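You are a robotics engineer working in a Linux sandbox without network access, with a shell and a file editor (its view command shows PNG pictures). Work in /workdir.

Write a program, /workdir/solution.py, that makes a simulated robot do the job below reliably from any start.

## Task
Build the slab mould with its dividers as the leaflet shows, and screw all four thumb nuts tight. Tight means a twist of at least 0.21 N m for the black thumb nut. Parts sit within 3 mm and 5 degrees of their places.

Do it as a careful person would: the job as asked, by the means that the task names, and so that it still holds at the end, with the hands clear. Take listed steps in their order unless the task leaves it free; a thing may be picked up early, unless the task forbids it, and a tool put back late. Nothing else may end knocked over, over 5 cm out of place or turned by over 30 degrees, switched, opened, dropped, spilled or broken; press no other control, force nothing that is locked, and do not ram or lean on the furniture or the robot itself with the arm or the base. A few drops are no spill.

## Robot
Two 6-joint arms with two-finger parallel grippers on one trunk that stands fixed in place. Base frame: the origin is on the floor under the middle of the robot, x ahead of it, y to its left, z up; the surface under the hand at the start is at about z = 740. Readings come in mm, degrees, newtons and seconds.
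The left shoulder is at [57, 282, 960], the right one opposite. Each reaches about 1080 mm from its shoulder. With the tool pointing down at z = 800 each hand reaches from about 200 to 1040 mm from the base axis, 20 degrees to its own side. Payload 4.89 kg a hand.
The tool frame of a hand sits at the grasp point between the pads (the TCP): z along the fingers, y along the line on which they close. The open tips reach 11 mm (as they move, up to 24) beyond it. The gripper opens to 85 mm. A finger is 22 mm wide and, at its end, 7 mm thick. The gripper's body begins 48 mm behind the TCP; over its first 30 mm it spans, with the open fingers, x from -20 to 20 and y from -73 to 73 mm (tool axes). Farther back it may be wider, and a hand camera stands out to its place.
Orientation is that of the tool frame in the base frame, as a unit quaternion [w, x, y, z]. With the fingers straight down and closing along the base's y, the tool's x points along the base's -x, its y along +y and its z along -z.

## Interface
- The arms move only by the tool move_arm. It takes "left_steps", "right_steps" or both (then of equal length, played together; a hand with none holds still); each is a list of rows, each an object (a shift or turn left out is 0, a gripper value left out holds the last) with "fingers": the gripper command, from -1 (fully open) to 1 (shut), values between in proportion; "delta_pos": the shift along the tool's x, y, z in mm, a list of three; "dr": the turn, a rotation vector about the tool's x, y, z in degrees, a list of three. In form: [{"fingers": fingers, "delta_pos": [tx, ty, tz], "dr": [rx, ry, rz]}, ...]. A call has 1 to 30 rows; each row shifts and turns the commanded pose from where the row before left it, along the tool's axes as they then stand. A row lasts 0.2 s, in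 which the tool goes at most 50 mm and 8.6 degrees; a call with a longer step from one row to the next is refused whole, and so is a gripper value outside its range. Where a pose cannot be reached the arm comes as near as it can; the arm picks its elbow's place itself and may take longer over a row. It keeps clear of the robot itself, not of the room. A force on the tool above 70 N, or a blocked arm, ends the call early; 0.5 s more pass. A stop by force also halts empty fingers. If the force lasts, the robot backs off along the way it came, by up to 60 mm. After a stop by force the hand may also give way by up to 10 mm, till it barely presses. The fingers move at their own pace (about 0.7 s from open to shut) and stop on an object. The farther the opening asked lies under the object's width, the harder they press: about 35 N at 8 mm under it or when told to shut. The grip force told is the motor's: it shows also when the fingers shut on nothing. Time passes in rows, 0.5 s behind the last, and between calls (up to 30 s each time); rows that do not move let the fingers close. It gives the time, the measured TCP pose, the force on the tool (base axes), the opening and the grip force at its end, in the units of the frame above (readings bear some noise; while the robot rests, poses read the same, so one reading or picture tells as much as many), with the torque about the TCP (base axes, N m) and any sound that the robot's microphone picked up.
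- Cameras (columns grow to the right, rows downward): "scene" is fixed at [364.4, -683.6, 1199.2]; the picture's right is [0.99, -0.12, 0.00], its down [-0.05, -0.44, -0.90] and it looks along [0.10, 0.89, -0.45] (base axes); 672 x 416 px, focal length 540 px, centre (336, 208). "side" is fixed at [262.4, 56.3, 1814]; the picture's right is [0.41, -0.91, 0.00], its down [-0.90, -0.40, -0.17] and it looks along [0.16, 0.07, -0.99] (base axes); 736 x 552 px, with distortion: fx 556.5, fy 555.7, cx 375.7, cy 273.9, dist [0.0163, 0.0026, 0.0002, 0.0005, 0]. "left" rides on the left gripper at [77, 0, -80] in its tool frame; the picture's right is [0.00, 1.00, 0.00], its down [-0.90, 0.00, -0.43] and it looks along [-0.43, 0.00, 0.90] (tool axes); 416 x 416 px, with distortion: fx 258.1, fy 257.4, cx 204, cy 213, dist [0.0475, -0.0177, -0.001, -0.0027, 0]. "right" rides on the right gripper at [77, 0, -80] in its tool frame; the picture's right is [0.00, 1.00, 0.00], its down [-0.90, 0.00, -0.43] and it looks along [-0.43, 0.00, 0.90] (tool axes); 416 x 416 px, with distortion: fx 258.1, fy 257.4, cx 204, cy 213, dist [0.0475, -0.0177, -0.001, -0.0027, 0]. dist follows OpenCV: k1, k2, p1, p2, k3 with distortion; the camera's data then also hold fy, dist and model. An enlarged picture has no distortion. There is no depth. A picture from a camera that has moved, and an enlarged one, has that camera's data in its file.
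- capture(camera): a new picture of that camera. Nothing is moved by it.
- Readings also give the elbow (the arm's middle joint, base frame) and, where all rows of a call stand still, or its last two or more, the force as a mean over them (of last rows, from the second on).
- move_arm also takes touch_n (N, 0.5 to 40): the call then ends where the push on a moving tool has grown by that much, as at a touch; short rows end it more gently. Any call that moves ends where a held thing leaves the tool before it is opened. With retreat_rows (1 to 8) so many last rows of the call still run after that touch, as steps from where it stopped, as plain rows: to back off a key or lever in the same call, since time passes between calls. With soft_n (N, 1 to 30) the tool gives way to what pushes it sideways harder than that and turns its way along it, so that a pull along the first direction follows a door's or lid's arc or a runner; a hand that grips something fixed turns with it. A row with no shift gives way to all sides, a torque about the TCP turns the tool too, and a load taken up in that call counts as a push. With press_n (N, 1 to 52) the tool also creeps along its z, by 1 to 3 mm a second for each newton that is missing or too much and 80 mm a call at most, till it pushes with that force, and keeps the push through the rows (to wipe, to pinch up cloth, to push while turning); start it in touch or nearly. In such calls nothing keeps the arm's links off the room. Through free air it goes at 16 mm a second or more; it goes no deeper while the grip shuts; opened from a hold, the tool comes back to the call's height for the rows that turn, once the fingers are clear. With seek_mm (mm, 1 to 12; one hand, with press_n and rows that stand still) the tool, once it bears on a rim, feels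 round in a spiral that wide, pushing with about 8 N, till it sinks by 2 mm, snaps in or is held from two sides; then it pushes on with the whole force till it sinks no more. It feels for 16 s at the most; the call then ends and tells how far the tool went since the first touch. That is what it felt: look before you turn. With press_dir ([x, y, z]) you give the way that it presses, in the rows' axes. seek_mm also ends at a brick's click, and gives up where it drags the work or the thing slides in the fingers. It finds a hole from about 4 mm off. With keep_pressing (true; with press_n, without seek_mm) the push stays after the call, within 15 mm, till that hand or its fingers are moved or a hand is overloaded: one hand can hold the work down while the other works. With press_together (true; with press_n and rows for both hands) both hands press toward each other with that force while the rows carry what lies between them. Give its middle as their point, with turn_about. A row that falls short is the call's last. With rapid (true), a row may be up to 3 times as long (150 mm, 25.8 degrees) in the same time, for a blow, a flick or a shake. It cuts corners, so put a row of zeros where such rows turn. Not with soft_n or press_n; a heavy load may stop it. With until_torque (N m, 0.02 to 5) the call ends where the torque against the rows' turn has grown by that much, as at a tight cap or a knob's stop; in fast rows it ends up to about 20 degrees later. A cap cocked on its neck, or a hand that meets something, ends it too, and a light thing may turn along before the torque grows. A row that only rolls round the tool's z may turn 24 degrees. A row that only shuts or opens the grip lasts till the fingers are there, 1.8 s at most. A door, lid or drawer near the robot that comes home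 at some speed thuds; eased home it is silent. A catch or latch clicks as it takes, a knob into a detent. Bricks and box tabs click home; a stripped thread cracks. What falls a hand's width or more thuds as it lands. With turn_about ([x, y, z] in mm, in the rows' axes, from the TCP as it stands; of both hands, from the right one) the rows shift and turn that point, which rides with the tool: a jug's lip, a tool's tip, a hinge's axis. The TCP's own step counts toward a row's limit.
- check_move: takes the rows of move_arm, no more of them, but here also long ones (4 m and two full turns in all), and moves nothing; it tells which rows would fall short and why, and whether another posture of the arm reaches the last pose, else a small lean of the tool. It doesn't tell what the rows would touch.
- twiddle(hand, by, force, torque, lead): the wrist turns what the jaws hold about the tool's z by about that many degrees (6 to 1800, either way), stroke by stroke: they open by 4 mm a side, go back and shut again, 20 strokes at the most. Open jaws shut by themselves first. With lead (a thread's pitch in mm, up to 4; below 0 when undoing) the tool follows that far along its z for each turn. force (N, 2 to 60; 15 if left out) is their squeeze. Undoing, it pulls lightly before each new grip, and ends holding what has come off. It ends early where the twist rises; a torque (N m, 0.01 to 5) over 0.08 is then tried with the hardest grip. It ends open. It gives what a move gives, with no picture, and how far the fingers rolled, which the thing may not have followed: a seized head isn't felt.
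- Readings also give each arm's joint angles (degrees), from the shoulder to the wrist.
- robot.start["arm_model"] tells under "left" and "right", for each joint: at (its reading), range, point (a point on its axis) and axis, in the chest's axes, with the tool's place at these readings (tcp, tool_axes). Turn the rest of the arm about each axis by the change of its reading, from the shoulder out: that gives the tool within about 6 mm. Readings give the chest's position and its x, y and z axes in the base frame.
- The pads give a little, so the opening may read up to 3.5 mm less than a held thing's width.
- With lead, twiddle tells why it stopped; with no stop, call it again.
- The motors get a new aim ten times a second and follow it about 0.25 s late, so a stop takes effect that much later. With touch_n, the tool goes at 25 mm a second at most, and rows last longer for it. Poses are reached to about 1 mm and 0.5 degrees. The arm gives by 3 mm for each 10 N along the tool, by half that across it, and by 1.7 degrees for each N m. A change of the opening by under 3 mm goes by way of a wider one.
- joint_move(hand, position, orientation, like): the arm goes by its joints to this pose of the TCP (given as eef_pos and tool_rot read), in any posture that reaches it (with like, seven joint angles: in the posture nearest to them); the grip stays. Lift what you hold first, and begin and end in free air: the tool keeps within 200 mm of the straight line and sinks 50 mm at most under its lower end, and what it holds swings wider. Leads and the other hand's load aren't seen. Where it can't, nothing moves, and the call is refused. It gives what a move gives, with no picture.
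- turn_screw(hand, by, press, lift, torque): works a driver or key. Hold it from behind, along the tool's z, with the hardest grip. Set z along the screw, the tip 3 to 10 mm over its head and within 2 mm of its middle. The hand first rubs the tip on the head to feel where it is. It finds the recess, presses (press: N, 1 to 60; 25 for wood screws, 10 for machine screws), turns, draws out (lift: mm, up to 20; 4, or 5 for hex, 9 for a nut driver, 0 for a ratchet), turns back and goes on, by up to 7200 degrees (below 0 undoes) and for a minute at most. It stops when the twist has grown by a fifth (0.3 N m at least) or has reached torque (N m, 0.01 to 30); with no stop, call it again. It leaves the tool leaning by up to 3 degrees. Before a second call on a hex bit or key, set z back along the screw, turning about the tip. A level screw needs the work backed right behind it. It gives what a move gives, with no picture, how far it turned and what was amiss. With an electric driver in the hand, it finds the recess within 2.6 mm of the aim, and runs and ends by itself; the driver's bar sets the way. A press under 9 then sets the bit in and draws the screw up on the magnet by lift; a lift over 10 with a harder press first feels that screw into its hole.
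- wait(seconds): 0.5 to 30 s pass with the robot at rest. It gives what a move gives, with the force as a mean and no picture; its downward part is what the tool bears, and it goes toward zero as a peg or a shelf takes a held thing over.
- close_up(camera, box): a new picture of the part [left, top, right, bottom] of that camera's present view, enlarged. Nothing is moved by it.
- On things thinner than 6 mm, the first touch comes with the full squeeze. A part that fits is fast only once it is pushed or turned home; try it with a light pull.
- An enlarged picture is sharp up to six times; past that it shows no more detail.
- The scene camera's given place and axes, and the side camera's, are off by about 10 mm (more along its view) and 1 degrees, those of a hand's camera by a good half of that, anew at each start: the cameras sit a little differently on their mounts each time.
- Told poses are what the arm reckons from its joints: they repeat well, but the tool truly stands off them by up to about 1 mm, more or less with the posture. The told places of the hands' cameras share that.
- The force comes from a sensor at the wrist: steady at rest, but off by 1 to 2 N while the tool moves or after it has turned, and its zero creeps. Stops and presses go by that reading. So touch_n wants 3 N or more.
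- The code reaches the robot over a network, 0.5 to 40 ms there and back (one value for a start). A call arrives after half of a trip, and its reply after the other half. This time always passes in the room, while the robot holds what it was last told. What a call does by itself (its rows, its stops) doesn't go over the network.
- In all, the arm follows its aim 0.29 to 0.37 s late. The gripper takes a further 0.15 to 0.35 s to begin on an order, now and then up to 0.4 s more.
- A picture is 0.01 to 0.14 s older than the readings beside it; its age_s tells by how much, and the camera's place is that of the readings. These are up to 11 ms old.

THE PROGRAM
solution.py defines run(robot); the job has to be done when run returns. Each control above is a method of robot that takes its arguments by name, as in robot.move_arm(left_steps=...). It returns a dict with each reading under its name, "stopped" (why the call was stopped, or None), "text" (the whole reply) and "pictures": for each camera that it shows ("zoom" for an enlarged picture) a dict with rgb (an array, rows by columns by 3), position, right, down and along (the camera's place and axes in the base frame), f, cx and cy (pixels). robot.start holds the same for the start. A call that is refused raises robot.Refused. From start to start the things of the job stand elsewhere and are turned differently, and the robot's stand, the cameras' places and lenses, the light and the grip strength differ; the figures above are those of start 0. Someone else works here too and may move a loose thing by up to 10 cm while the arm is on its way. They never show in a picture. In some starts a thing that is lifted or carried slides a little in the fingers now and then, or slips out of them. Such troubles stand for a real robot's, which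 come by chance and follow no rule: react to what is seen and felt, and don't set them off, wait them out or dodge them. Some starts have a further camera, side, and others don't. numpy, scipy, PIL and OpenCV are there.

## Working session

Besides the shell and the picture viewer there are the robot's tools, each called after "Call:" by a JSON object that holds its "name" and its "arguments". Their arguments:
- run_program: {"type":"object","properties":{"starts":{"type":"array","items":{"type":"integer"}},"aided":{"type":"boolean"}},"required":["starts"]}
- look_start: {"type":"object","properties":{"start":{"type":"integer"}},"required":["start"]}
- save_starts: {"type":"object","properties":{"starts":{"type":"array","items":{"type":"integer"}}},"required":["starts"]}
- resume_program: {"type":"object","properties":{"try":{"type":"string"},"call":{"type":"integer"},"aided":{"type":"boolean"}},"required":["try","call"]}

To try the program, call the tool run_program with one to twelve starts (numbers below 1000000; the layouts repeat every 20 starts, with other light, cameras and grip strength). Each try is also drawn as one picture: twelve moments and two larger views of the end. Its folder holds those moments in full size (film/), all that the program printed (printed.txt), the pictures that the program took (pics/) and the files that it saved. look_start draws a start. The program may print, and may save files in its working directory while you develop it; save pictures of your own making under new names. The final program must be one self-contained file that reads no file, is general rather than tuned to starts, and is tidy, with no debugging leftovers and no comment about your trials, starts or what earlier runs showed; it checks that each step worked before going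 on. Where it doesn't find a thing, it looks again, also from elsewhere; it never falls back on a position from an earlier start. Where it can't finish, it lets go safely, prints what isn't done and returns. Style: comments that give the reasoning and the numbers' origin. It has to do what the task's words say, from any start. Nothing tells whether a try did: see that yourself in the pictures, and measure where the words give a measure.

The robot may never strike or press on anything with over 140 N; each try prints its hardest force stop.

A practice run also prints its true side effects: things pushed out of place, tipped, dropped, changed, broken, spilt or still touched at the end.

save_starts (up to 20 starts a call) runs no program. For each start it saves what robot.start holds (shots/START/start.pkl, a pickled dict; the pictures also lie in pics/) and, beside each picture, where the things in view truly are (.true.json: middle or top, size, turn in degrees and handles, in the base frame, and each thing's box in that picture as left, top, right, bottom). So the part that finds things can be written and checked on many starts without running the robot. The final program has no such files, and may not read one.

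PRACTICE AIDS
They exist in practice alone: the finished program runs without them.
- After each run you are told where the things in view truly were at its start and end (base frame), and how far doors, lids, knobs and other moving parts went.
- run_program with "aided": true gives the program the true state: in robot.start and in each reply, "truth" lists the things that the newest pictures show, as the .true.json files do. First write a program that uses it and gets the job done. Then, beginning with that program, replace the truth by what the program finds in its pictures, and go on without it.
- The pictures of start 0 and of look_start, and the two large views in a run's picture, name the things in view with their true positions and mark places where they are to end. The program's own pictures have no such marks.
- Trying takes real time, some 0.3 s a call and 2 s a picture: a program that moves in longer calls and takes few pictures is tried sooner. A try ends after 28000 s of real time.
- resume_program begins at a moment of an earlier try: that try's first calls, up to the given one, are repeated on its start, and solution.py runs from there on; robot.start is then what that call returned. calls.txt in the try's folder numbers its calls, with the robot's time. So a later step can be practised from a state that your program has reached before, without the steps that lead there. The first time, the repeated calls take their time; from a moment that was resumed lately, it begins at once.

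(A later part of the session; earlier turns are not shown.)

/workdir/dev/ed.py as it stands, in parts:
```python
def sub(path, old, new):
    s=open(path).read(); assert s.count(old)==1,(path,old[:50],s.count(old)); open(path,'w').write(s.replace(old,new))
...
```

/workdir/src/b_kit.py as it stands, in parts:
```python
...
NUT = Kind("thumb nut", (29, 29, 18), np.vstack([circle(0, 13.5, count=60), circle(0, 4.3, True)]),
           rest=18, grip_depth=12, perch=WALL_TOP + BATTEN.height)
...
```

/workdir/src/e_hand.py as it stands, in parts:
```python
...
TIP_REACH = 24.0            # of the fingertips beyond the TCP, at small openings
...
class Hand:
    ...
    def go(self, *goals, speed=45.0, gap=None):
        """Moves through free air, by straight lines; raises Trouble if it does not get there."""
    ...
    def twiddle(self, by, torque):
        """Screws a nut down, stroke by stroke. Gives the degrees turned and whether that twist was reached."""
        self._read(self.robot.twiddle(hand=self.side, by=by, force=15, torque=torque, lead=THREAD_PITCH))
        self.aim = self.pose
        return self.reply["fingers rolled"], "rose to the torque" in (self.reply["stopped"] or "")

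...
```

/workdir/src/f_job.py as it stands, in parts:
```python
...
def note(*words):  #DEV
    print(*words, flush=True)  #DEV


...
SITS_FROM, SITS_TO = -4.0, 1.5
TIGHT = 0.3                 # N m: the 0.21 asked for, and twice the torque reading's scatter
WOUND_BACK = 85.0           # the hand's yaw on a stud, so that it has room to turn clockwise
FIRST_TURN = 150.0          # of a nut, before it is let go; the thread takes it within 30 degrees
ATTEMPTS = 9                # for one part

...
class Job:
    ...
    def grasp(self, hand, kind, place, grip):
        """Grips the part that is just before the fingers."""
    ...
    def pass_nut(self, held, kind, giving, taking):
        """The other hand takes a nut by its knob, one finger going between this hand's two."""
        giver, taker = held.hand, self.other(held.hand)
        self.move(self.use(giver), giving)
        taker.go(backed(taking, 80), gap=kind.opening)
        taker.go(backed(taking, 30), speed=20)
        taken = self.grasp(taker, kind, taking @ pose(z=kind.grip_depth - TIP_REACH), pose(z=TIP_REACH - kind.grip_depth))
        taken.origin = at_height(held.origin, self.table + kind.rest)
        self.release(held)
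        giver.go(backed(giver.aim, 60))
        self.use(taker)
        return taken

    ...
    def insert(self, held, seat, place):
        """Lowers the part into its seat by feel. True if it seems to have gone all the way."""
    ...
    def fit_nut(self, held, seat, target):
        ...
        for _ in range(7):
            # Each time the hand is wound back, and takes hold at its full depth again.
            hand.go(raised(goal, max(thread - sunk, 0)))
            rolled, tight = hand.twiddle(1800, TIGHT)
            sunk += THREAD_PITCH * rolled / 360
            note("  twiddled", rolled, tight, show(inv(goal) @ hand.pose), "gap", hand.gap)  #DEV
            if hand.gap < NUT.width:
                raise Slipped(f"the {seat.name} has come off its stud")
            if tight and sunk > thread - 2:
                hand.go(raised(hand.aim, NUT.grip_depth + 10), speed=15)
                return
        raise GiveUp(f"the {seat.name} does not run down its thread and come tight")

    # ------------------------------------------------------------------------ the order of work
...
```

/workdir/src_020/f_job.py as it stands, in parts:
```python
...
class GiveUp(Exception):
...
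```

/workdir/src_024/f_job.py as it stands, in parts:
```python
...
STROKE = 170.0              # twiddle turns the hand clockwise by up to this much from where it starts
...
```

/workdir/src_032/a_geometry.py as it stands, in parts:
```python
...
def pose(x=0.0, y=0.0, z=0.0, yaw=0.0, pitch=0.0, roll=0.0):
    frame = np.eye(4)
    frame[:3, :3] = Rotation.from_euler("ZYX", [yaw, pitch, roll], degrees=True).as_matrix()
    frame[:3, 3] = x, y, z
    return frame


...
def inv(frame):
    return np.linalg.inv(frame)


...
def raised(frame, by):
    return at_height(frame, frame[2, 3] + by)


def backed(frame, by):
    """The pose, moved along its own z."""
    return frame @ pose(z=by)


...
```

```bash
cd /workdir; cat dev/x_tight.py; cat dev/harness.py; ls runs | tail -20
```

```text
job.steps=[job.steps[0],job.steps[4][1:],*job.steps[5:7]]
_CFG["cap"]=1500
listed=[np.array(t["centre"]) for t in robot.start["truth"] if "nut" in t["name"]]
_g=Job.guesses_for
def g(self,kind):
    r=_g(self,kind)
    if kind is NUT:
        ok=[p for p in r if any(np.linalg.norm(p[:2,3]-c[:2])<25 for c in listed)]
        if ok: r[:]=ok
    return r
Job.guesses_for=g
count=[0]
def fit(self,held,seat,target):
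    hand,thread=held.hand,seat.ledges[0]-1; count[0]+=1
    goal=self.mould@target@inv(held.in_hand)
    self.line_up(held,seat,goal); hand.feel_down(goal[2,3]+2,1.0)
    start=raised(hand.aim,-0.5)
    hand.follow([start]+hand.line(start,start@pose(z=-THREAD_PITCH*FIRST_TURN/360,yaw=-FIRST_TURN)))
    hand.open_to(NUT.opening); hand.held=None
    def true():
        r=robot.close_up(camera=hand.side,box=[108,200,308,400])
        return [t["yaw"] for t in r["truth"] if "nut" in t["name"] and np.linalg.norm(np.array(t["centre"])-hand.pose[:3,3])<40]
    def tw(by,torque,z=0,force=15):
        hand.go(raised(goal,z)); t0=hand.reply["time"]
        hand._read(robot.twiddle(hand=hand.side,by=by,force=force,torque=torque,lead=THREAD_PITCH)); hand.aim=hand.pose
        r=hand.reply
        note("@@ tw",by,torque,force,"rolled",r["fingers rolled"],"strokes",r["strokes"],"nut",true(),"dt %.0f"%(r["time"]-t0),r["stopped"],[l for l in r["text"].split("\n") if "sound" in l or "crack" in l or "heard" in l])
        return r["fingers rolled"]
    tot=tw(1800,0.3,6.5)
    tot+=tw(1880-tot,0.3,2.5)
    if count[0]==1:
        hand.go(goal); hand.tare(); hand.open_to(0); note("@@ grip",hand.reply[hand.side+"_grip_force"])
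        for k in range(45):
            hand.follow([hand.aim@pose(yaw=-4)],still=2); T=[(hand.torque-hand.zero[1])[2]]
            for _ in range(2): hand.follow([],still=1); T.append((hand.torque-hand.zero[1])[2])
            note("@@ step %.0f"%yaw_of(inv(goal)@hand.pose),"nut",true(),"T %.2f"%np.mean(T),np.round(T,2),hand.gap)
            if k%10==9:
                hand.open_to(NUT.opening); hand.follow([],still=3); note("@@ open T %.2f"%(hand.torque-hand.zero[1])[2],true()); hand.tare(); hand.open_to(0)
        hand.open_to(NUT.opening)
        for T in (0.3,0.4,0.5,0.7): tw(180,T)
    else:
        for T in (0.06,0.1,0.15,0.21,0.3,0.3,0.4,0.5,0.7,1.0,1.5): tw(340 if T<0.1 else 170,T)
    hand.go(raised(hand.aim,22))
Job.fit_nut=fit
job.work()


# ============ DEV harness: counts calls, saves state, resumes
import pickle, os, traceback, json as _json
class _Counting:
    def __init__(self, robot, n=0):
        self._r, self.n, self.start, self.Refused = robot, n, robot.start, robot.Refused
    def __getattr__(self, name):
        f = getattr(self._r, name)
        def call(**kw):
            self.n += 1
            r = f(**kw)
            if r.get("time", 0) > _CFG.get("cap", 3300): note("TIME CAP"); raise SystemExit
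            if _CFG.get("verbose"):
                if name != "close_up": note("   [%d] %s" % (self.n, name), " | ".join(l for l in r["text"].split("\n") if not l.startswith(("left_", "right_", "chest"))), {k: v for k, v in r.items() if not k.startswith(("left_", "right_", "chest", "text", "pictures", "truth"))})
            if "truth" in r and name == "close_up": _watch(r)
            return r
        return call
_known, _last, _job = {}, {}, []
_NAMES = {"long wall": "long mould wall", "short wall": "short mould wall", "batten": "dark batten", "thumb nut": "black thumb nut"}
def _watch(r):
    job = _job[0]; h = job.active; mine = None
    if h is not None and h.held is not None:
        c = [t for t in r["truth"] if t["name"] == _NAMES.get(h.held.kind.upright.name, h.held.kind.upright.name)]
        c = [t for t in c if np.linalg.norm(np.array(t["centre"]) - h.pose[:3, 3]) < 75]
        if c:
            mine = min(c, key=lambda t: np.linalg.norm(np.array(t["centre"]) - h.pose[:3, 3]))
            l = np.r_[apply(inv(h.pose), mine["centre"]), mine["tilt"]]
            if _last.get("id") != id(h.held) or np.abs(l - _last["l"]).max() > 1.6:
                note("  TRUE in hand" if _last.get("id") != id(h.held) else "!!TRUE slid", np.round(l, 1), "zext", mine["foot_top_z"][1] - mine["foot_top_z"][0], "call", job.robot.n)
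                _last.update(id=id(h.held), l=l)
    for t in r["truth"]:
        if t is mine: continue
        k = _known.setdefault(t["name"], [])
        p = np.array(t["centre"])
        if not k or min(np.linalg.norm(p - q) for q in k) > 6:
            inm = job.mould is not None and np.all(np.abs(apply(inv(job.mould), p)[:2]) < (140, 95)) and "base" not in t["name"]
            if job.guesses and not inm and np.linalg.norm(p - h.pose[:3, 3]) > 45 or t["tilt"] > 3:
                note("!!TRUE new place", t["name"], t["centre"], "yaw", t["yaw"], "tilt", t["tilt"], "call", job.robot.n, "t", h.reply["time"])
            k.append(p)
_BASES = [[525.0, 164.0], [614.0, 119.0], [633.0, 91.0], [533.0, 97.0], [596.0, 69.0], [597.0, 137.0], [535.0, 30.0], [470.0, 131.0], [511.0, 65.0], [560.0, -21.0], [590.0, 181.0], [561.0, 107.0], [558.0, 74.0], [522.0, 97.0], [476.0, 135.0], [466.0, 32.0], [556.0, 24.0], [510.0, 138.0], [481.0, 147.0], [497.0, -2.0]]
def _layout(job): return int(np.argmin(np.linalg.norm(np.array(_BASES) - job.home, axis=1)))
_CFG = _json.load(open("/workdir/dev/cfg.json"))
def _pack(o):
    if isinstance(o, View):
        return ("View", dict(o.__dict__, rgb=o.rgb.astype(np.float16)))
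    return o
def _save(job):
    kinds = {k.name: v for k, v in job.guesses.items()}
    hands = {h.side: {k: v for k, v in h.__dict__.items() if k not in ("robot", "reply", "held")} for h in (job.left, job.right)}
    rest = {k: v for k, v in job.__dict__.items() if k not in ("robot", "left", "right", "active", "guesses", "overview", "steps", "done") and not callable(v)}
    rest["done"] = [s.name for s in job.done]
    st = dict(hands=hands, guesses=kinds, overview=[_pack(v)[1] for v in job.overview], rest=rest, active=job.active.side,
              n=job.robot.n, start={k: job.robot.start[k] for k in ("arm_model", "chest position")},
              lens={s: {k: v for k, v in job.robot.start["pictures"][s].items() if k != "rgb"} for s in ("left", "right")})
    pickle.dump(st, open("state_%d.pkl" % job.robot.n, "wb"))
    _json.dump([float(c) for h in (job.left, job.right) for c in h.pose[:3, 3]], open("state_%d.json" % job.robot.n, "w"))
    note("#### saved at call", job.robot.n, "done", len(job.done), "t", job.active.reply["time"])
def _load(robot):
    import glob
    here = np.r_[robot.start["left_eef_pos"], robot.start["right_eef_pos"]]
    fs = sorted(glob.glob("/workdir/runs/*/state_*.json"), reverse=True)
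    path = next(f for f in fs if np.abs(np.array(_json.load(open(f))) - here).max() < 0.45)[:-4] + "pkl"
    note("resuming", path)
    st = pickle.load(open(path, "rb"))
    robot.n = st["n"]
    first = dict(robot.start); first.update(st["start"]); first["pictures"] = st["lens"]
    r = robot._r.wait(seconds=0.5); robot.n += 1
    for k, v in r.items():
        if k != "pictures": first.setdefault(k, v)
    robot.start = first
    job = Job(robot)
    for h in (job.left, job.right):
        h.__dict__.update(st["hands"][h.side])
    job.__dict__.update(st["rest"]); job.active = getattr(job, st["active"])
    job.done = [s for step in job.steps for s in step if s.name in job.done]
    if job.home is None: job.home = job.mould[:2, 3]
    names = {k.name: k for k in (LONG_WALL, SHORT_WALL, LONG_DIVIDER, SHORT_DIVIDER, BATTEN, NUT)}
    names.update({k.fallen.name: k.fallen for k in list(names.values()) if k.fallen})
    job.guesses = {names[k]: v for k, v in st["guesses"].items()}
    for d in st["overview"]:
        v = View.__new__(View); v.__dict__.update(d); v.rgb = v.rgb.astype(np.float32); job.overview.append(v)
    return job
_attempt = Job.attempt
def _wrapped(self, *a):
    if _CFG.get("save", True) and self.mould is not None: _save(self)
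    if len(self.done) >= _CFG.get("stop_after", 99): raise SystemExit
    return _attempt(self, *a)
Job.attempt = _wrapped
_log = []
def note(*w):
    _log.append(" ".join(str(x) for x in w)); open("log.txt", "a").write(_log[-1] + "\n")
def run(robot):
    robot = _Counting(robot)
    try:
        job = _load(robot) if robot.start["time"] > 1 else Job(robot)
        _job.append(job)
        if _CFG.get("skip"): job.steps = [s for s in job.steps if not any(w in s[0].name for w in _CFG["skip"])]
        if _CFG.get("exec"):
            exec(open(_CFG["exec"]).read(), dict(globals(), job=job, robot=robot))
        else:
            job.work()
            note("ALL DONE", job.active.reply["time"])
    except SystemExit:
        pass
    except Exception:
        note(traceback.format_exc()); print(traceback.format_exc()[-250:])
032_start54
032_start6
032_start7
033_start0
033_start1
033_start2
033_start3
033_start5
033_start54
033_start6
033_start7
034_start0
034_start2
034_start3
034_start65
035_start0
035_start2
035_start3
035_start4
035_start65
```

```bash
cd /workdir; for d in runs/035*; do echo "=== $d"; grep -n -i -E "XT|twid|target" $d/log.txt | cut -c1-220 | head -60; done | head -200
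```

```text
=== runs/035_start0
=== runs/035_start2
=== runs/035_start3
=== runs/035_start4
=== runs/035_start65
```

```bash
cd /workdir; for d in runs/035*; do echo "=== $d"; grep -E "@@ (tw|grip)" $d/log.txt | cut -c1-130 | head -60; done | head -200; grep -E "@@ (step|open)" runs/035_start0/log.txt | cut -c1-100
```

```text
=== runs/035_start0
@@ tw 1800 0.3 15 rolled 1140.0 strokes 7 nut [-167.0] dt 66 None []
@@ tw 740.0 0.3 15 rolled 740.0 strokes 5 nut [171.0] dt 44 None []
@@ grip 34.4
@@ tw 180 0.3 15 rolled 0.0 strokes 2 nut [45.0] dt 12 the twist at the wrist rose to the torque asked for []
@@ tw 180 0.4 15 rolled 180.0 strokes 2 nut [44.0] dt 10 None []
@@ tw 180 0.5 15 rolled 180.0 strokes 2 nut [43.0] dt 10 None []
@@ tw 180 0.7 15 rolled 180.0 strokes 2 nut [42.0] dt 10 None []
@@ tw 1800 0.3 15 rolled 1130.0 strokes 7 nut [70.0] dt 66 None []
@@ tw 750.0 0.3 15 rolled 750.0 strokes 5 nut [40.0] dt 44 None []
@@ tw 340 0.06 15 rolled 81.0 strokes 3 nut [-59.0] dt 16 the twist at the wrist rose to the torque asked for []
@@ tw 170 0.1 15 rolled 1.0 strokes 2 nut [-63.0] dt 12 the twist at the wrist rose to the torque asked for []
@@ tw 170 0.15 15 rolled 0.0 strokes 2 nut [-69.0] dt 13 the twist at the wrist rose to the torque asked for []
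@@ tw 170 0.21 15 rolled 0.0 strokes 2 nut [-86.0] dt 12 the twist at the wrist rose to the torque asked for []
@@ tw 170 0.3 15 rolled 0.0 strokes 2 nut [-89.0] dt 13 the twist at the wrist rose to the torque asked for []
@@ tw 170 0.3 15 rolled 9.0 strokes 2 nut [-90.0] dt 13 the twist at the wrist rose to the torque asked for []
@@ tw 170 0.4 15 rolled 8.0 strokes 2 nut [-91.0] dt 13 the twist at the wrist rose to the torque asked for []
@@ tw 170 0.5 15 rolled 170.0 strokes 3 nut [-92.0] dt 20 None []
@@ tw 170 0.7 15 rolled 170.0 strokes 2 nut [-93.0] dt 9 None []
@@ tw 170 1.0 15 rolled 170.0 strokes 2 nut [-94.0] dt 10 None []
@@ tw 170 1.5 15 rolled 170.0 strokes 2 nut [-95.0] dt 9 None []
=== runs/035_start2
@@ tw 1800 0.3 15 rolled 1140.0 strokes 7 nut [-9.0] dt 66 None []
@@ tw 740.0 0.3 15 rolled 740.0 strokes 5 nut [-30.0] dt 42 None []
@@ grip 21.6
@@ tw 180 0.3 15 rolled 17.0 strokes 2 nut [-158.0] dt 13 the twist at the wrist rose to the torque asked for []
@@ tw 180 0.4 15 rolled 50.0 strokes 2 nut [-158.0] dt 16 the twist at the wrist rose to the torque asked for []
@@ tw 180 0.5 15 rolled 180.0 strokes 2 nut [-160.0] dt 10 None []
@@ tw 180 0.7 15 rolled 180.0 strokes 2 nut [-161.0] dt 10 None []
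@@ tw 1800 0.3 15 rolled 1140.0 strokes 7 nut [-50.0] dt 68 None []
@@ tw 740.0 0.3 15 rolled 740.0 strokes 5 nut [-70.0] dt 44 None []
@@ tw 340 0.06 15 rolled 84.0 strokes 3 nut [-171.0] dt 15 the twist at the wrist rose to the torque asked for []
@@ tw 170 0.1 15 rolled 1.0 strokes 2 nut [-176.0] dt 12 the twist at the wrist rose to the torque asked for []
@@ tw 170 0.15 15 rolled 1.0 strokes 2 nut [178.0] dt 12 the twist at the wrist rose to the torque asked for []
@@ tw 170 0.21 15 rolled 1.0 strokes 2 nut [174.0] dt 13 the twist at the wrist rose to the torque asked for []
@@ tw 170 0.3 15 rolled 16.0 strokes 2 nut [170.0] dt 14 the twist at the wrist rose to the torque asked for []
@@ tw 170 0.3 15 rolled 20.0 strokes 2 nut [169.0] dt 13 the twist at the wrist rose to the torque asked for []
@@ tw 170 0.4 15 rolled 20.0 strokes 2 nut [161.0] dt 15 the twist at the wrist rose to the torque asked for []
@@ tw 170 0.5 15 rolled 170.0 strokes 2 nut [159.0] dt 10 None []
@@ tw 170 0.7 15 rolled 170.0 strokes 2 nut [157.0] dt 10 None []
@@ tw 170 1.0 15 rolled 170.0 strokes 2 nut [156.0] dt 9 None []
@@ tw 170 1.5 15 rolled 170.0 strokes 2 nut [156.0] dt 9 None []
=== runs/035_start3
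@@ tw 1800 0.3 15 rolled 1140.0 strokes 7 nut [-19.0] dt 65 None []
@@ tw 740.0 0.3 15 rolled 740.0 strokes 5 nut [-39.0] dt 43 None []
@@ grip 20.0
@@ tw 180 0.3 15 rolled 20.0 strokes 2 nut [-163.0] dt 14 the twist at the wrist rose to the torque asked for []
@@ tw 180 0.4 15 rolled 180.0 strokes 2 nut [-165.0] dt 10 None []
@@ tw 180 0.5 15 rolled 180.0 strokes 2 nut [-166.0] dt 10 None []
@@ tw 180 0.7 15 rolled 180.0 strokes 2 nut [-167.0] dt 9 None []
@@ tw 1800 0.3 15 rolled 1150.0 strokes 7 nut [89.0] dt 66 None []
@@ tw 730.0 0.3 15 rolled 730.0 strokes 5 nut [79.0] dt 43 None []
@@ tw 340 0.06 15 rolled 82.0 strokes 3 nut [-30.0] dt 16 the twist at the wrist rose to the torque asked for []
@@ tw 170 0.1 15 rolled 0.0 strokes 2 nut [-27.0] dt 12 the twist at the wrist rose to the torque asked for []
@@ tw 170 0.15 15 rolled 1.0 strokes 2 nut [-30.0] dt 12 the twist at the wrist rose to the torque asked for []
@@ tw 170 0.21 15 rolled 1.0 strokes 2 nut [-34.0] dt 13 the twist at the wrist rose to the torque asked for []
@@ tw 170 0.3 15 rolled 16.0 strokes 2 nut [-43.0] dt 13 the twist at the wrist rose to the torque asked for []
@@ tw 170 0.3 15 rolled 56.0 strokes 2 nut [-43.0] dt 16 the twist at the wrist rose to the torque asked for []
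@@ tw 170 0.4 15 rolled 170.0 strokes 2 nut [-45.0] dt 10 None []
@@ tw 170 0.5 15 rolled 170.0 strokes 2 nut [-47.0] dt 10 None []
@@ tw 170 0.7 15 rolled 170.0 strokes 2 nut [-48.0] dt 9 None []
@@ tw 170 1.0 15 rolled 170.0 strokes 2 nut [-49.0] dt 9 None []
@@ tw 170 1.5 15 rolled 170.0 strokes 2 nut [-50.0] dt 9 None []
=== runs/035_start4
@@ tw 1800 0.3 15 rolled 1140.0 strokes 7 nut [147.0] dt 69 None []
@@ tw 740.0 0.3 15 rolled 740.0 strokes 5 nut [127.0] dt 44 None []
@@ grip 29.9
@@ tw 180 0.3 15 rolled 0.0 strokes 2 nut [-2.0] dt 13 the twist at the wrist rose to the torque asked for []
@@ tw 180 0.4 15 rolled 8.0 strokes 2 nut [-2.0] dt 14 the twist at the wrist rose to the torque asked for []
@@ tw 180 0.5 15 rolled 180.0 strokes 2 nut [-3.0] dt 10 None []
@@ tw 180 0.7 15 rolled 180.0 strokes 2 nut [-4.0] dt 10 None []
@@ tw 1800 0.3 15 rolled 1150.0 strokes 7 nut [76.0] dt 68 None []
@@ tw 730.0 0.3 15 rolled 730.0 strokes 5 nut [64.0] dt 44 None []
@@ tw 340 0.06 15 rolled 79.0 strokes 3 nut [-30.0] dt 16 the twist at the wrist rose to the torque asked for []
@@ tw 170 0.1 15 rolled 0.0 strokes 2 nut [-36.0] dt 12 the twist at the wrist rose to the torque asked for []
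@@ tw 170 0.15 15 rolled 0.0 strokes 2 nut [-43.0] dt 13 the twist at the wrist rose to the torque asked for []
@@ tw 170 0.21 15 rolled 0.0 strokes 2 nut [-57.0] dt 13 the twist at the wrist rose to the torque asked for []
@@ tw 170 0.3 15 rolled 7.0 strokes 2 nut [-61.0] dt 13 the twist at the wrist rose to the torque asked for []
@@ tw 170 0.3 15 rolled 0.0 strokes 2 nut [-61.0] dt 13 the twist at the wrist rose to the torque asked for []
@@ tw 170 0.4 15 rolled 8.0 strokes 2 nut [-61.0] dt 13 the twist at the wrist rose to the torque asked for []
@@ tw 170 0.5 15 rolled 170.0 strokes 3 nut [-63.0] dt 18 None []
@@ tw 170 0.7 15 rolled 170.0 strokes 2 nut [-64.0] dt 10 None []
@@ tw 170 1.0 15 rolled 170.0 strokes 2 nut [-65.0] dt 10 None []
@@ tw 170 1.5 15 rolled 170.0 strokes 2 nut [-65.0] dt 9 None []
=== runs/035_start65
@@ tw 1800 0.3 15 rolled 1140.0 strokes 7 nut [40.0] dt 69 None []
@@ tw 740.0 0.3 15 rolled 740.0 strokes 5 nut [21.0] dt 45 None []
@@ grip 31.8
@@ tw 180 0.3 15 rolled 0.0 strokes 2 nut [-114.0] dt 13 the twist at the wrist rose to the torque asked for []
@@ tw 180 0.4 15 rolled 0.0 strokes 2 nut [-114.0] dt 13 the twist at the wrist rose to the torque asked for []
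@@ tw 180 0.5 15 rolled 180.0 strokes 3 nut [-116.0] dt 20 None []
@@ tw 180 0.7 15 rolled 180.0 strokes 2 nut [-117.0] dt 10 None []
@@ tw 1800 0.3 15 rolled 1140.0 strokes 7 nut [-178.0] dt 68 None []
@@ tw 740.0 0.3 15 rolled 740.0 strokes 5 nut [162.0] dt 44 None []
@@ tw 340 0.06 15 rolled 80.0 strokes 3 nut [60.0] dt 16 the twist at the wrist rose to the torque asked for []
@@ tw 170 0.1 15 rolled 0.0 strokes 2 nut [58.0] dt 13 the twist at the wrist rose to the torque asked for []
@@ tw 170 0.15 15 rolled 0.0 strokes 2 nut [53.0] dt 13 the twist at the wrist rose to the torque asked for []
@@ tw 170 0.21 15 rolled 0.0 strokes 2 nut [47.0] dt 13 the twist at the wrist rose to the torque asked for []
@@ tw 170 0.3 15 rolled 0.0 strokes 2 nut [33.0] dt 13 the twist at the wrist rose to the torque asked for []
@@ tw 170 0.3 15 rolled 7.0 strokes 2 nut [30.0] dt 13 the twist at the wrist rose to the torque asked for []
@@ tw 170 0.4 15 rolled 7.0 strokes 2 nut [30.0] dt 13 the twist at the wrist rose to the torque asked for []
@@ tw 170 0.5 15 rolled 170.0 strokes 2 nut [28.0] dt 11 None []
@@ tw 170 0.7 15 rolled 170.0 strokes 2 nut [27.0] dt 10 None []
@@ tw 170 1.0 15 rolled 170.0 strokes 2 nut [26.0] dt 10 None []
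@@ tw 170 1.5 15 rolled 170.0 strokes 2 nut [25.0] dt 9 None []
@@ step -4 nut [167.0] T 0.03 [0.03 0.02 0.03] 29.2
@@ step -8 nut [163.0] T 0.02 [0.02 0.02 0.01] 29.2
@@ step -12 nut [159.0] T 0.01 [0.   0.01 0.01] 29.2
@@ step -16 nut [155.0] T 0.00 [0. 0. 0.] 29.2
@@ step -20 nut [151.0] T -0.01 [ 0.   -0.02 -0.01] 29.2
@@ step -24 nut [147.0] T -0.03 [-0.03 -0.03 -0.03] 29.2
@@ step -28 nut [143.0] T -0.01 [-0.01 -0.02 -0.01] 29.2
@@ step -32 nut [139.0] T -0.01 [-0.01 -0.02 -0.01] 29.2
@@ step -36 nut [135.0] T -0.04 [-0.04 -0.04 -0.03] 29.2
@@ step -40 nut [131.0] T -0.04 [-0.04 -0.04 -0.04] 29.2
@@ open T -0.05 [131.0]
@@ step -44 nut [127.0] T 0.03 [0.03 0.03 0.02] 29.2
@@ step -48 nut [123.0] T 0.03 [0.03 0.03 0.03] 29.2
@@ step -52 nut [119.0] T 0.03 [0.03 0.03 0.03] 29.2
@@ step -56 nut [115.0] T 0.02 [0.01 0.02 0.02] 29.2
@@ step -60 nut [111.0] T 0.00 [0.01 0.   0.  ] 29.2
@@ step -64 nut [107.0] T 0.00 [0.   0.   0.01] 29.2
@@ step -68 nut [103.0] T 0.00 [0.   0.01 0.  ] 29.2
@@ step -72 nut [99.0] T -0.02 [-0.02 -0.02 -0.02] 29.2
@@ step -76 nut [95.0] T -0.01 [-0.01  0.   -0.02] 29.2
@@ step -80 nut [91.0] T -0.01 [ 0.   -0.01 -0.02] 29.2
@@ open T -0.05 [91.0]
@@ step -84 nut [87.0] T 0.02 [0.03 0.02 0.02] 29.2
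@@ step -88 nut [83.0] T 0.04 [0.05 0.04 0.03] 29.2
@@ step -92 nut [79.0] T 0.05 [0.06 0.05 0.04] 29.2
@@ step -96 nut [75.0] T 0.06 [0.07 0.05 0.05] 29.2
@@ step -99 nut [71.0] T 0.03 [0.06 0.02 0.02] 29.2
@@ step -104 nut [67.0] T 0.06 [0.12 0.01 0.05] 29.2
@@ step -108 nut [63.0] T 0.10 [0.14 0.09 0.07] 29.2
@@ step -112 nut [60.0] T 0.11 [0.13 0.12 0.07] 29.2
@@ step -115 nut [56.0] T 0.14 [0.21 0.11 0.09] 29.2
@@ step -120 nut [55.0] T 0.09 [0.14 0.1  0.02] 29.2
@@ open T -0.06 [55.0]
@@ step -124 nut [55.0] T 0.14 [0.17 0.12 0.12] 29.2
@@ step -128 nut [55.0] T 0.08 [0.1  0.08 0.05] 29.2
@@ step -132 nut [55.0] T 0.00 [ 0.06  0.02 -0.08] 28.8
@@ step -136 nut [55.0] T 0.13 [0.17 0.11 0.12] 28.3
@@ step -140 nut [53.0] T 0.20 [0.29 0.17 0.14] 28.8
@@ step -143 nut [50.0] T 0.23 [0.33 0.21 0.15] 28.8
@@ step -147 nut [47.0] T 0.27 [0.35 0.26 0.21] 28.8
@@ step -152 nut [47.0] T 0.19 [0.31 0.16 0.11] 29.2
@@ step -155 nut [46.0] T 0.18 [0.25 0.17 0.12] 29.2
@@ step -160 nut [46.0] T 0.12 [0.18 0.11 0.08] 29.2
@@ open T -0.05 [46.0]
@@ step -164 nut [46.0] T 0.10 [0.19 0.09 0.03] 29.2
@@ step -168 nut [46.0] T 0.03 [ 0.11  0.01 -0.02] 28.8
@@ step -172 nut [46.0] T 0.04 [0.06 0.06 0.01] 28.3
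@@ step -175 nut [46.0] T 0.17 [0.26 0.16 0.08] 28.3
@@ step -180 nut [45.0] T 0.30 [0.38 0.3  0.21] 28.8
```

```bash
cd /workdir; grep -h "TRUE new place" runs/0[23]*/log.txt | grep -E "base|leaflet|rack|easel" | head; echo; awk 'length>120{print FILENAME":"FNR": "length}' src/*.py; head -c 1500 runs/029_start41/calls.txt; ls runs/029_start41 | head -50; cat dev/stats.py
```

```text
!!TRUE new place mould base [559.0, -21.0, 782.0] yaw -89.0 tilt 0 call 823 t 1559.3

src/d_fit.py:98: 122
src/d_fit.py:132: 124
src/f_job.py:123: 170
src/f_job.py:351: 121
src/f_job.py:445: 121
src/f_job.py:647: 122
src/f_job.py:916: 122
src/f_job.py:917: 124
src/f_job.py:934: 131
1 3.3 s move_arm
2 5.6 s move_arm
3 5.6 s close_up
4 8.8 s move_arm
5 8.8 s close_up
6 9.6 s close_up
7 9.6 s close_up
8 9.6 s close_up
9 9.6 s close_up
10 12.7 s move_arm
11 12.7 s close_up
12 13.8 s close_up
13 13.9 s close_up
14 13.9 s close_up
15 13.9 s close_up
16 16.5 s move_arm
17 16.5 s close_up
18 17.0 s close_up
19 17.0 s close_up
20 17.1 s close_up
21 17.1 s close_up
22 20.8 s move_arm
23 20.8 s close_up
24 21.2 s close_up
25 21.2 s close_up
26 21.2 s close_up
27 21.3 s close_up
28 24.9 s move_arm
29 24.9 s close_up
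30 25.1 s close_up
31 25.1 s close_up
32 25.1 s close_up
33 25.1 s close_up
34 28.0 s move_arm
35 28.0 s close_up
36 28.2 s close_up
37 28.2 s close_up
38 28.2 s close_up
39 28.2 s close_up
40 32.6 s move_arm
41 32.6 s close_up
42 32.8 s close_up
43 32.8 s close_up
44 32.8 s close_up
45 32.9 s close_up
46 36.2 s move_arm
47 36.3 s close_up
48 36.7 s close_up
49 36.8 s close_up
50 36.8 s close_up
51 36.8 s close_up
52 41.4 s move_arm
53 41.4 s close_up
54 41.7 s close_up
55 41.7 s close_up
56 41.7 s close_up
57 41.7 s close_up
58 44.6 s move_arm
59 44.6 s close_up
60 45.3 s close_up
61 45.3 s close_up
62 45.3 s close_up
63 45.4 s close_up
64 50.4 s move_arm
65 50.5 s close_up
66 53.4 s move_arm
67 53.4 s close_up
68 56.3 s move_arm
69 56.3 s close_up
70 59.2 s move_arm
71 59.2 s close_up
72 62.3 s move_arm
73 66.9 s move_arm
74 66.9 s close_up
75 69.3 s move_arm
76 69.3 s close_up
77 70.0 s close_up
78 70.0 s close_up
79 70.0 s close_up
80 70.0 s close_ucalls.txt
film
film.png
log.txt
pics
printed.txt
solution.py
state_207.json
state_207.pkl
state_270.json
state_270.pkl
state_321.json
state_321.pkl
state_368.json
state_368.pkl
state_426.json
state_426.pkl
state_478.json
state_478.pkl
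state_540.json
state_540.pkl
state_605.json
state_605.pkl
state_669.json
state_669.pkl
state_730.json
state_730.pkl
state_793.json
state_793.pkl
state_853.json
state_853.pkl
state_893.json
state_893.pkl
state_931.json
state_931.pkl
state_973.json
state_973.pkl
import glob,re,sys
import numpy as np
num=lambda s:[float(x) for x in re.findall(r'-?\d+\.?\d*(?:e-?\d+)?',s)]
for d in sorted(glob.glob('/workdir/runs/'+sys.argv[1])):
    print('##',d.split('/')[-1])
    blocks=re.split(r'\n== ',open(d+'/log.txt').read())[1:]
    for b in blocks:
        L=b.split('\n'); name=L[0].split(' t ')[0]
        if len(sys.argv)>2 and not re.search(sys.argv[2],name): continue
        if 'grip' not in L[0]: print('  ',name); continue
        s=[num(l) for l in L if l.startswith('  sight')]
        sign=-1 if abs(num(L[0].split('grip')[1])[3])>90 else 1
        seat=[num(l)[:4] for l in L if l.startswith('  seated')]
        pl=[num(l)[:4] for l in L if l.startswith('  placed')]
        downs=[l for l in L if l.startswith('  down')]
        if not seat and downs: seat=[num(downs[-1])[:4]]
        print('  %-28s t%5.0f'%(name,num(L[0].split(' t ')[1])[0]),'x:',' '.join('%5.2f'%(sign*k[0]) for k in s[:4]),'| n',len(downs),'srch',sum(l.startswith('  search') for l in L),'seat',seat[-1:] ,'placed',pl[-1:], 'SLID' if 'TRUE slid' in b else '', 'FAIL' if '!! fail' in b else '')
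```

```bash
cd /workdir; python3 dev/stats.py '029*' 2>&1 | cut -c1-200 | head -90
```

```text
## 029_start30
  far long wall left           t  165 x: -0.93 -3.00 | n 15 srch 0 seat [[-0.24, -0.13, -0.68, 0.15]] placed [[-0.64]]  
  near long wall left          t  277 x: -0.99 -3.00 | n 16 srch 0 seat [[-0.37, 0.03, -0.51, -0.01]] placed [[-0.34]]  
  left short wall left         t  388 x: -0.12 -0.27 | n 9 srch 0 seat [[0.64, 0.51, -0.67, -0.1]] placed [[-0.54]]  
   stopover
  right short wall left        t  526 x:  0.61 -0.01 | n 10 srch 0 seat [[0.51, 0.32, -0.41, 0.16]] placed [[-0.44]]  
  far long divider right       t  630 x:  0.37 -3.00 | n 9 srch 0 seat [[-0.09, 0.57, 0.34, 0.11]] placed [[-0.95]]  
  near long divider right      t  722 x:  0.03 -3.00 | n 42 srch 1 seat [[0.25, 1.21, 9.65, 0.48]] placed [[-0.95]]  
  short divider 1 right        t  861 x:  0.10  0.11 | n 25 srch 0 seat [[0.24, 0.03, 0.53, -0.05]] placed [[-1.15]]  
  short divider 2 left         t  967 x: -0.40 -0.02 | n 25 srch 0 seat [[0.43, -0.24, 0.12, -0.08]] placed [[-0.54]]  
  short divider 3 left         t 1070 x: -0.29 -0.18 | n 25 srch 0 seat [[0.41, -0.57, -0.36, -0.04]] placed [[-0.64]]  
  short divider 4 left         t 1170 x:  0.03 -0.02 | n 25 srch 0 seat [[0.08, 0.16, 6.32, -0.06]] placed [[-0.54]]  
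  right batten left            t 1277 x:  0.50  0.06 | n 20 srch 1 seat [[0.89, 0.96, -0.89, -0.04]] placed [[-0.64]]  
  left batten left             t 1384 x:  0.84 | n 0 srch 0 seat [] placed []  FAIL
  left batten left             t 1419 x:  0.19  0.03 | n 18 srch 1 seat [[-0.59, 0.69, -0.96, -0.25]] placed [[-0.44]]  
  far left thumb nut left      t 1520 x:  0.32  0.43 | n 0 srch 0 seat [] placed []  
  near left thumb nut left     t 1749 x: -0.16  0.91 | n 0 srch 0 seat [] placed []  
  far right thumb nut left     t 1957 x:  0.32 -0.09 | n 0 srch 0 seat [] placed []  
  near right thumb nut left    t 2176 x: -0.19 -0.23 | n 0 srch 0 seat [] placed []  FAIL
## 029_start39
  far long wall left           t  163 x: -0.46 -3.00 | n 16 srch 0 seat [[0.09, -0.4, -1.24, -0.09]] placed [[-0.2]]  
  near long wall left          t  269 x: -0.45 -3.00 | n 15 srch 0 seat [[0.49, 0.65, -0.86, -0.06]] placed [[0.0]]  
  left short wall left         t  383 x: -0.09 -0.52 | n 9 srch 0 seat [[-0.06, -0.6, -0.91, -0.16]] placed [[0.0]]  
   stopover
  right short wall left        t  520 x: -0.13 -0.53 | n 9 srch 0 seat [[0.35, -0.26, -0.48, 0.09]] placed [[-0.2]]  
  far long divider right       t  624 x: -0.23  3.00 | n 9 srch 0 seat [[-0.16, -0.35, 0.41, -0.06]] placed [[-1.04]]  
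  near long divider right      t  721 x: -0.28  3.00 | n 11 srch 1 seat [[1.19, 0.24, 0.91, -0.03]] placed [[-1.24]]  
  short divider 1 right        t  820 x: -0.27 -0.88 | n 25 srch 0 seat [[0.84, -0.25, 0.57, -0.06]] placed [[-1.24]]  
  short divider 2 right        t  920 x: -0.28 -0.48 | n 33 srch 0 seat [[-0.3, 0.49, 0.56, 0.34]] placed [[-1.34]]  
  short divider 3 right        t 1035 x: -0.48 -1.03 | n 27 srch 0 seat [[0.42, 0.34, 0.62, 0.05]] placed [[-1.24]]  
  short divider 4 right        t 1139 x: -0.35 -0.85 | n 25 srch 0 seat [[-0.11, 0.19, 0.71, 0.1]] placed [[-0.94]]  
  right batten right           t 1249 x: -0.08 -0.15 | n 16 srch 0 seat [[-0.06, 0.13, 0.52, -0.01]] placed [[-1.14]]  
  left batten right            t 1355 x:  0.06  0.20 | n 16 srch 0 seat [[-0.01, 0.16, 0.36, 0.01]] placed [[-1.24]]  
  far left thumb nut right     t 1463 x:  | n 0 srch 0 seat [] placed []  FAIL
  far left thumb nut right     t 1488 x: -1.07 -1.37 | n 0 srch 0 seat [] placed []  
  near left thumb nut right    t 1710 x: -1.04 -1.24 | n 0 srch 0 seat [] placed []  
  far right thumb nut right    t 1923 x: -1.36 -1.44 | n 0 srch 0 seat [] placed []  
  near right thumb nut right   t 2139 x: -1.25 -1.20 | n 0 srch 0 seat [] placed []  
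## 029_start41
  far long wall left           t  148 x: -0.57  3.00 | n 16 srch 0 seat [[-0.04, 0.07, -0.29, 0.06]] placed [[-0.46]]  
  near long wall left          t  268 x: -0.20 -3.00 | n 16 srch 0 seat [[-0.14, 0.61, -0.3, -0.08]] placed [[-0.66]]  
  right short wall left        t  386 x:  0.10  0.14 | n 15 srch 1 seat [[0.35, -0.64, -0.33, -0.03]] placed [[-0.26]]  
  left short wall left         t  476 x:  0.29  0.23 | n 12 srch 1 seat [[0.14, 0.33, -0.53, -0.3]] placed [[-0.46]]  
  far long divider right       t  562 x: -0.20 -3.00 | n 9 srch 0 seat [[-0.29, 0.19, 4.81, 0.17]] placed [[-1.2]]  
  near long divider right      t  662 x: -0.38 -3.00 | n 9 srch 0 seat [[-0.27, 0.46, 0.51, -0.02]] placed [[-1.2]]  
  short divider 1 right        t  755 x:  0.02 -2.37 | n 25 srch 0 seat [[0.18, -0.32, 6.93, 0.07]] placed [[-1.4]]  
  short divider 2 right        t  858 x: -0.19 -1.86 | n 25 srch 0 seat [[0.2, 0.11, 0.77, -0.05]] placed [[-1.3]]  
  short divider 3 left         t  966 x: -0.05 -0.01 | n 25 srch 0 seat [[-0.57, 0.31, -0.81, -0.03]] placed [[-0.66]]  
  short divider 4 left         t 1068 x:  0.01 -0.16 | n 25 srch 0 seat [[-0.22, 0.11, -0.01, 0.0]] placed [[-0.76]]  
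  right batten left            t 1164 x:  0.18  0.01 | n 18 srch 0 seat [[0.06, -0.03, -0.29, 0.02]] placed [[-0.56]]  
  left batten left             t 1270 x: -0.01 -1.07 | n 17 srch 0 seat [[0.77, -0.13, 0.02, -0.22]] placed [[-0.46]]  
  far left thumb nut left      t 1375 x: -0.02 -0.16 | n 0 srch 0 seat [] placed []  
  near left thumb nut left     t 1587 x: -0.18  0.39 | n 0 srch 0 seat [] placed []  
  far right thumb nut right    t 1805 x: -0.30 -0.49 | n 0 srch 0 seat [] placed []  
  near right thumb nut right   t 2020 x: -0.54 -0.70 | n 0 srch 0 seat [] placed []  
## 029_start54
  far long wall left           t  171 x: -0.79 -3.00 | n 27 srch 1 seat [[-1.55, 0.27, 6.78, 0.08]] placed [[-0.29]]  
  near long wall left          t  299 x: -0.76 -3.00 | n 15 srch 0 seat [[0.4, 0.34, -0.29, 0.05]] placed [[-0.49]]  
  left short wall left         t  414 x: -0.37  0.05 | n 11 srch 1 seat [[0.56, -0.34, -0.12, -0.28]] placed [[-0.29]]  
   stopover
  right short wall left        t  546 x:  0.01 -0.83 | n 10 srch 0 seat [[0.42, -0.36, -0.59, -0.15]] placed [[-0.39]]  
  far long divider right       t  653 x: -0.13  3.00 | n 11 srch 0 seat [[-0.15, 0.64, 0.21, 0.1]] placed [[-1.66]]  
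  near long divider right      t  747 x: -0.26  3.00 | n 10 srch 0 seat [[0.41, 0.14, 0.24, 0.08]] placed [[-1.66]]  
  short divider 1 right        t  846 x: -0.05 -4.27 | n 25 srch 0 seat [[-0.74, 0.15, 0.7, -0.01]] placed [[-1.56]]  
  short divider 2 right        t  948 x: -0.07 -4.31 | n 25 srch 0 seat [[0.09, 0.38, 0.25, -0.01]] placed [[-1.66]]  
  short divider 3 right        t 1059 x:  0.02 -3.95 | n 25 srch 0 seat [[-0.67, -0.17, 0.21, 0.06]] placed [[-1.66]]  
  short divider 4 right        t 1162 x: -0.12 -4.49 | n 25 srch 0 seat [[0.46, 0.63, 0.47, -0.04]] placed [[-1.46]]  
  right batten right           t 1290 x: -0.40 -0.84 | n 17 srch 1 seat [[0.29, -0.64, 0.82, 0.03]] placed [[-1.46]]  
  left batten left             t 1403 x: -0.50 -0.90 | n 16 srch 0 seat [[0.46, 0.19, -0.49, -0.04]] placed [[-0.39]]  
  far left thumb nut left      t 1513 x:  0.02  0.35 | n 0 srch 0 seat [] placed []  
  near left thumb nut left     t 1734 x: -0.23 -0.39 | n 0 srch 0 seat [] placed []  
  far right thumb nut left     t 1968 x: -0.29 -0.24 | n 0 srch 0 seat [] placed []  
  near right thumb nut left    t 2199 x:  0.12  0.29 | n 0 srch 0 seat [] placed []  
## 029_start60
  far long wall left           t  144 x: -0.41 -3.00 | n 18 srch 0 seat [[-0.53, -0.17, 27.94, -0.14]] placed [[-0.27]]  
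  near long wall left          t  259 x: -0.91 -3.00 | n 17 srch 1 seat [[0.82, -0.55, -0.56, -0.14]] placed [[-0.27]]  
  left short wall left         t  389 x: -0.59 -0.39 | n 10 srch 0 seat [[-0.12, 0.06, -0.49, -0.02]] placed [[-0.27]]  
  right short wall left        t  461 x: -0.67 -0.57 | n 10 srch 0 seat [[0.45, 0.05, -0.44, -0.08]] placed [[-0.47]]  
  far long divider right       t  547 x: -0.73 -3.00 | n 9 srch 0 seat [[0.75, -0.31, 0.63, 0.05]] placed [[-1.11]]  
  near long divider right      t  645 x: -0.61 -3.00 | n 10 srch 0 seat [[0.63, 0.13, 0.48, -0.02]] placed [[-1.11]]  
  short divider 1 right        t  737 x: -0.36 -0.93 | n 25 srch 0 seat [[-0.28, -0.19, 1.21, 0.04]] placed [[-1.01]]  
  short divider 2 right        t  833 x: -0.65 -1.40 | n 26 srch 0 seat [[0.91, 0.0, 0.78, 0.11]] placed [[-1.21]]  
  short divider 3 right        t  934 x: -0.58 -1.14 | n 25 srch 0 seat [[-0.6, -0.1, 1.06, -0.1]] placed [[-1.11]]  
  short divider 4 left         t 1039 x: -0.84 -0.69 | n 25 srch 0 seat [[-0.48, -0.03, -0.62, 0.16]] placed [[-0.37]]  
  right batten left            t 1146 x: -0.26 -0.16 | n 17 srch 0 seat [[0.1, -0.65, -0.46, 0.02]] placed [[-0.37]]  
  left batten left             t 1240 x: -0.36 -0.56 | n 16 srch 0 seat [[0.15, -0.17, -0.41, -0.07]] placed [[-0.17]]  
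  far left thumb nut left      t 1337 x: -0.45 -0.54 | n 0 srch 0 seat [] placed []  
  near left thumb nut left     t 1549 x: -0.55 -0.45 | n 0 srch 0 seat [] placed []  
  far right thumb nut right    t 1764 x: -1.25 | n 0 srch 0 seat [] placed []  FAIL
  far right thumb nut right    t 1793 x: -1.28 -1.41 | n 0 srch 0 seat [] placed []  
```

```bash
cd /workdir; cat dev/ed.py; cp -r src src_035; python3 - <<'EOF'
import sys; sys.path.insert(0,'dev')
from ed import *
# ---- nuts
sub(J,'''TIGHT = 0.3                 # N m: the 0.21 asked for, and twice the torque reading's scatter
''','''TIGHT = 0.3                 # N m: the 0.21 asked for, and twice the torque reading's scatter
FIRM = 0.4                  # N m: about where the pads slip on a nut, at the hardest grip
''')
sub(J,'''FIRST_TURN = 150.0          # of a nut, before it is let go; the thread takes it within 30 degrees
''','''STROKE = 170.0              # of the wrist on a nut, from there
FIRST_TURN = 150.0          # of a nut before it is first let go: half a millimetre of thread
''')
sub(J,'''            if tight and sunk > thread - 2:
                hand.go(raised(hand.aim, NUT.grip_depth + 10), speed=15)
                return
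        raise GiveUp(f"the {seat.name} does not run down its thread and come tight")
''','''            if tight and sunk > thread - 2 and self.tighten(hand, goal):
                hand.go(raised(hand.aim, NUT.grip_depth + 10), speed=15)
                return
        raise GiveUp(f"the {seat.name} does not run down its thread and come tight")

    def tighten(self, hand, goal):
        """Pulls up a nut that has run down. True if it then stands the twist that counts as tight.

        A twist read on the move includes the thread's drag, so the nut gets firm strokes from rest first.
        """
        for torque in (FIRM, FIRM, TIGHT):
            hand.go(goal)
            rolled, reached = hand.twiddle(STROKE, torque)
            note("  tighten", torque, rolled, reached)  #DEV
        return reached
''')
sub(J,'''        taker.go(backed(taking, 80), gap=kind.opening)
        taker.go(backed(taking, 30), speed=20)
        taken = self.grasp(taker, kind, taking @ pose(z=kind.grip_depth - TIP_REACH), pose(z=TIP_REACH - kind.grip_depth))
''','''        taker.go(backed(taking, 80), gap=kind.opening)
        grip = pose(z=TIP_REACH - kind.grip_depth)
        taken = self.grasp(taker, kind, taking @ inv(grip), grip)
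''')
EOF
grep -n "A twist read" -A3 src/f_job.py
```

```text
def sub(path, old, new):
    s=open(path).read(); assert s.count(old)==1,(path,old[:50],s.count(old)); open(path,'w').write(s.replace(old,new))
def between(path,a,b,new):
    s=open(path).read(); i=s.index(a); j=s.index(b,i); open(path,'w').write(s[:i]+new+s[j:])
J='/workdir/src/f_job.py'; H='/workdir/src/e_hand.py'; F='/workdir/src/d_fit.py'; V='/workdir/src/c_vision.py'; K='/workdir/src/b_kit.py'; G='/workdir/src/a_geometry.py'; D='/workdir/dev/harness.py'
853:        A twist read on the move includes the thread's drag, so the nut gets firm strokes from rest first.
854-        """
855-        for torque in (FIRM, FIRM, TIGHT):
856-            hand.go(goal)
```

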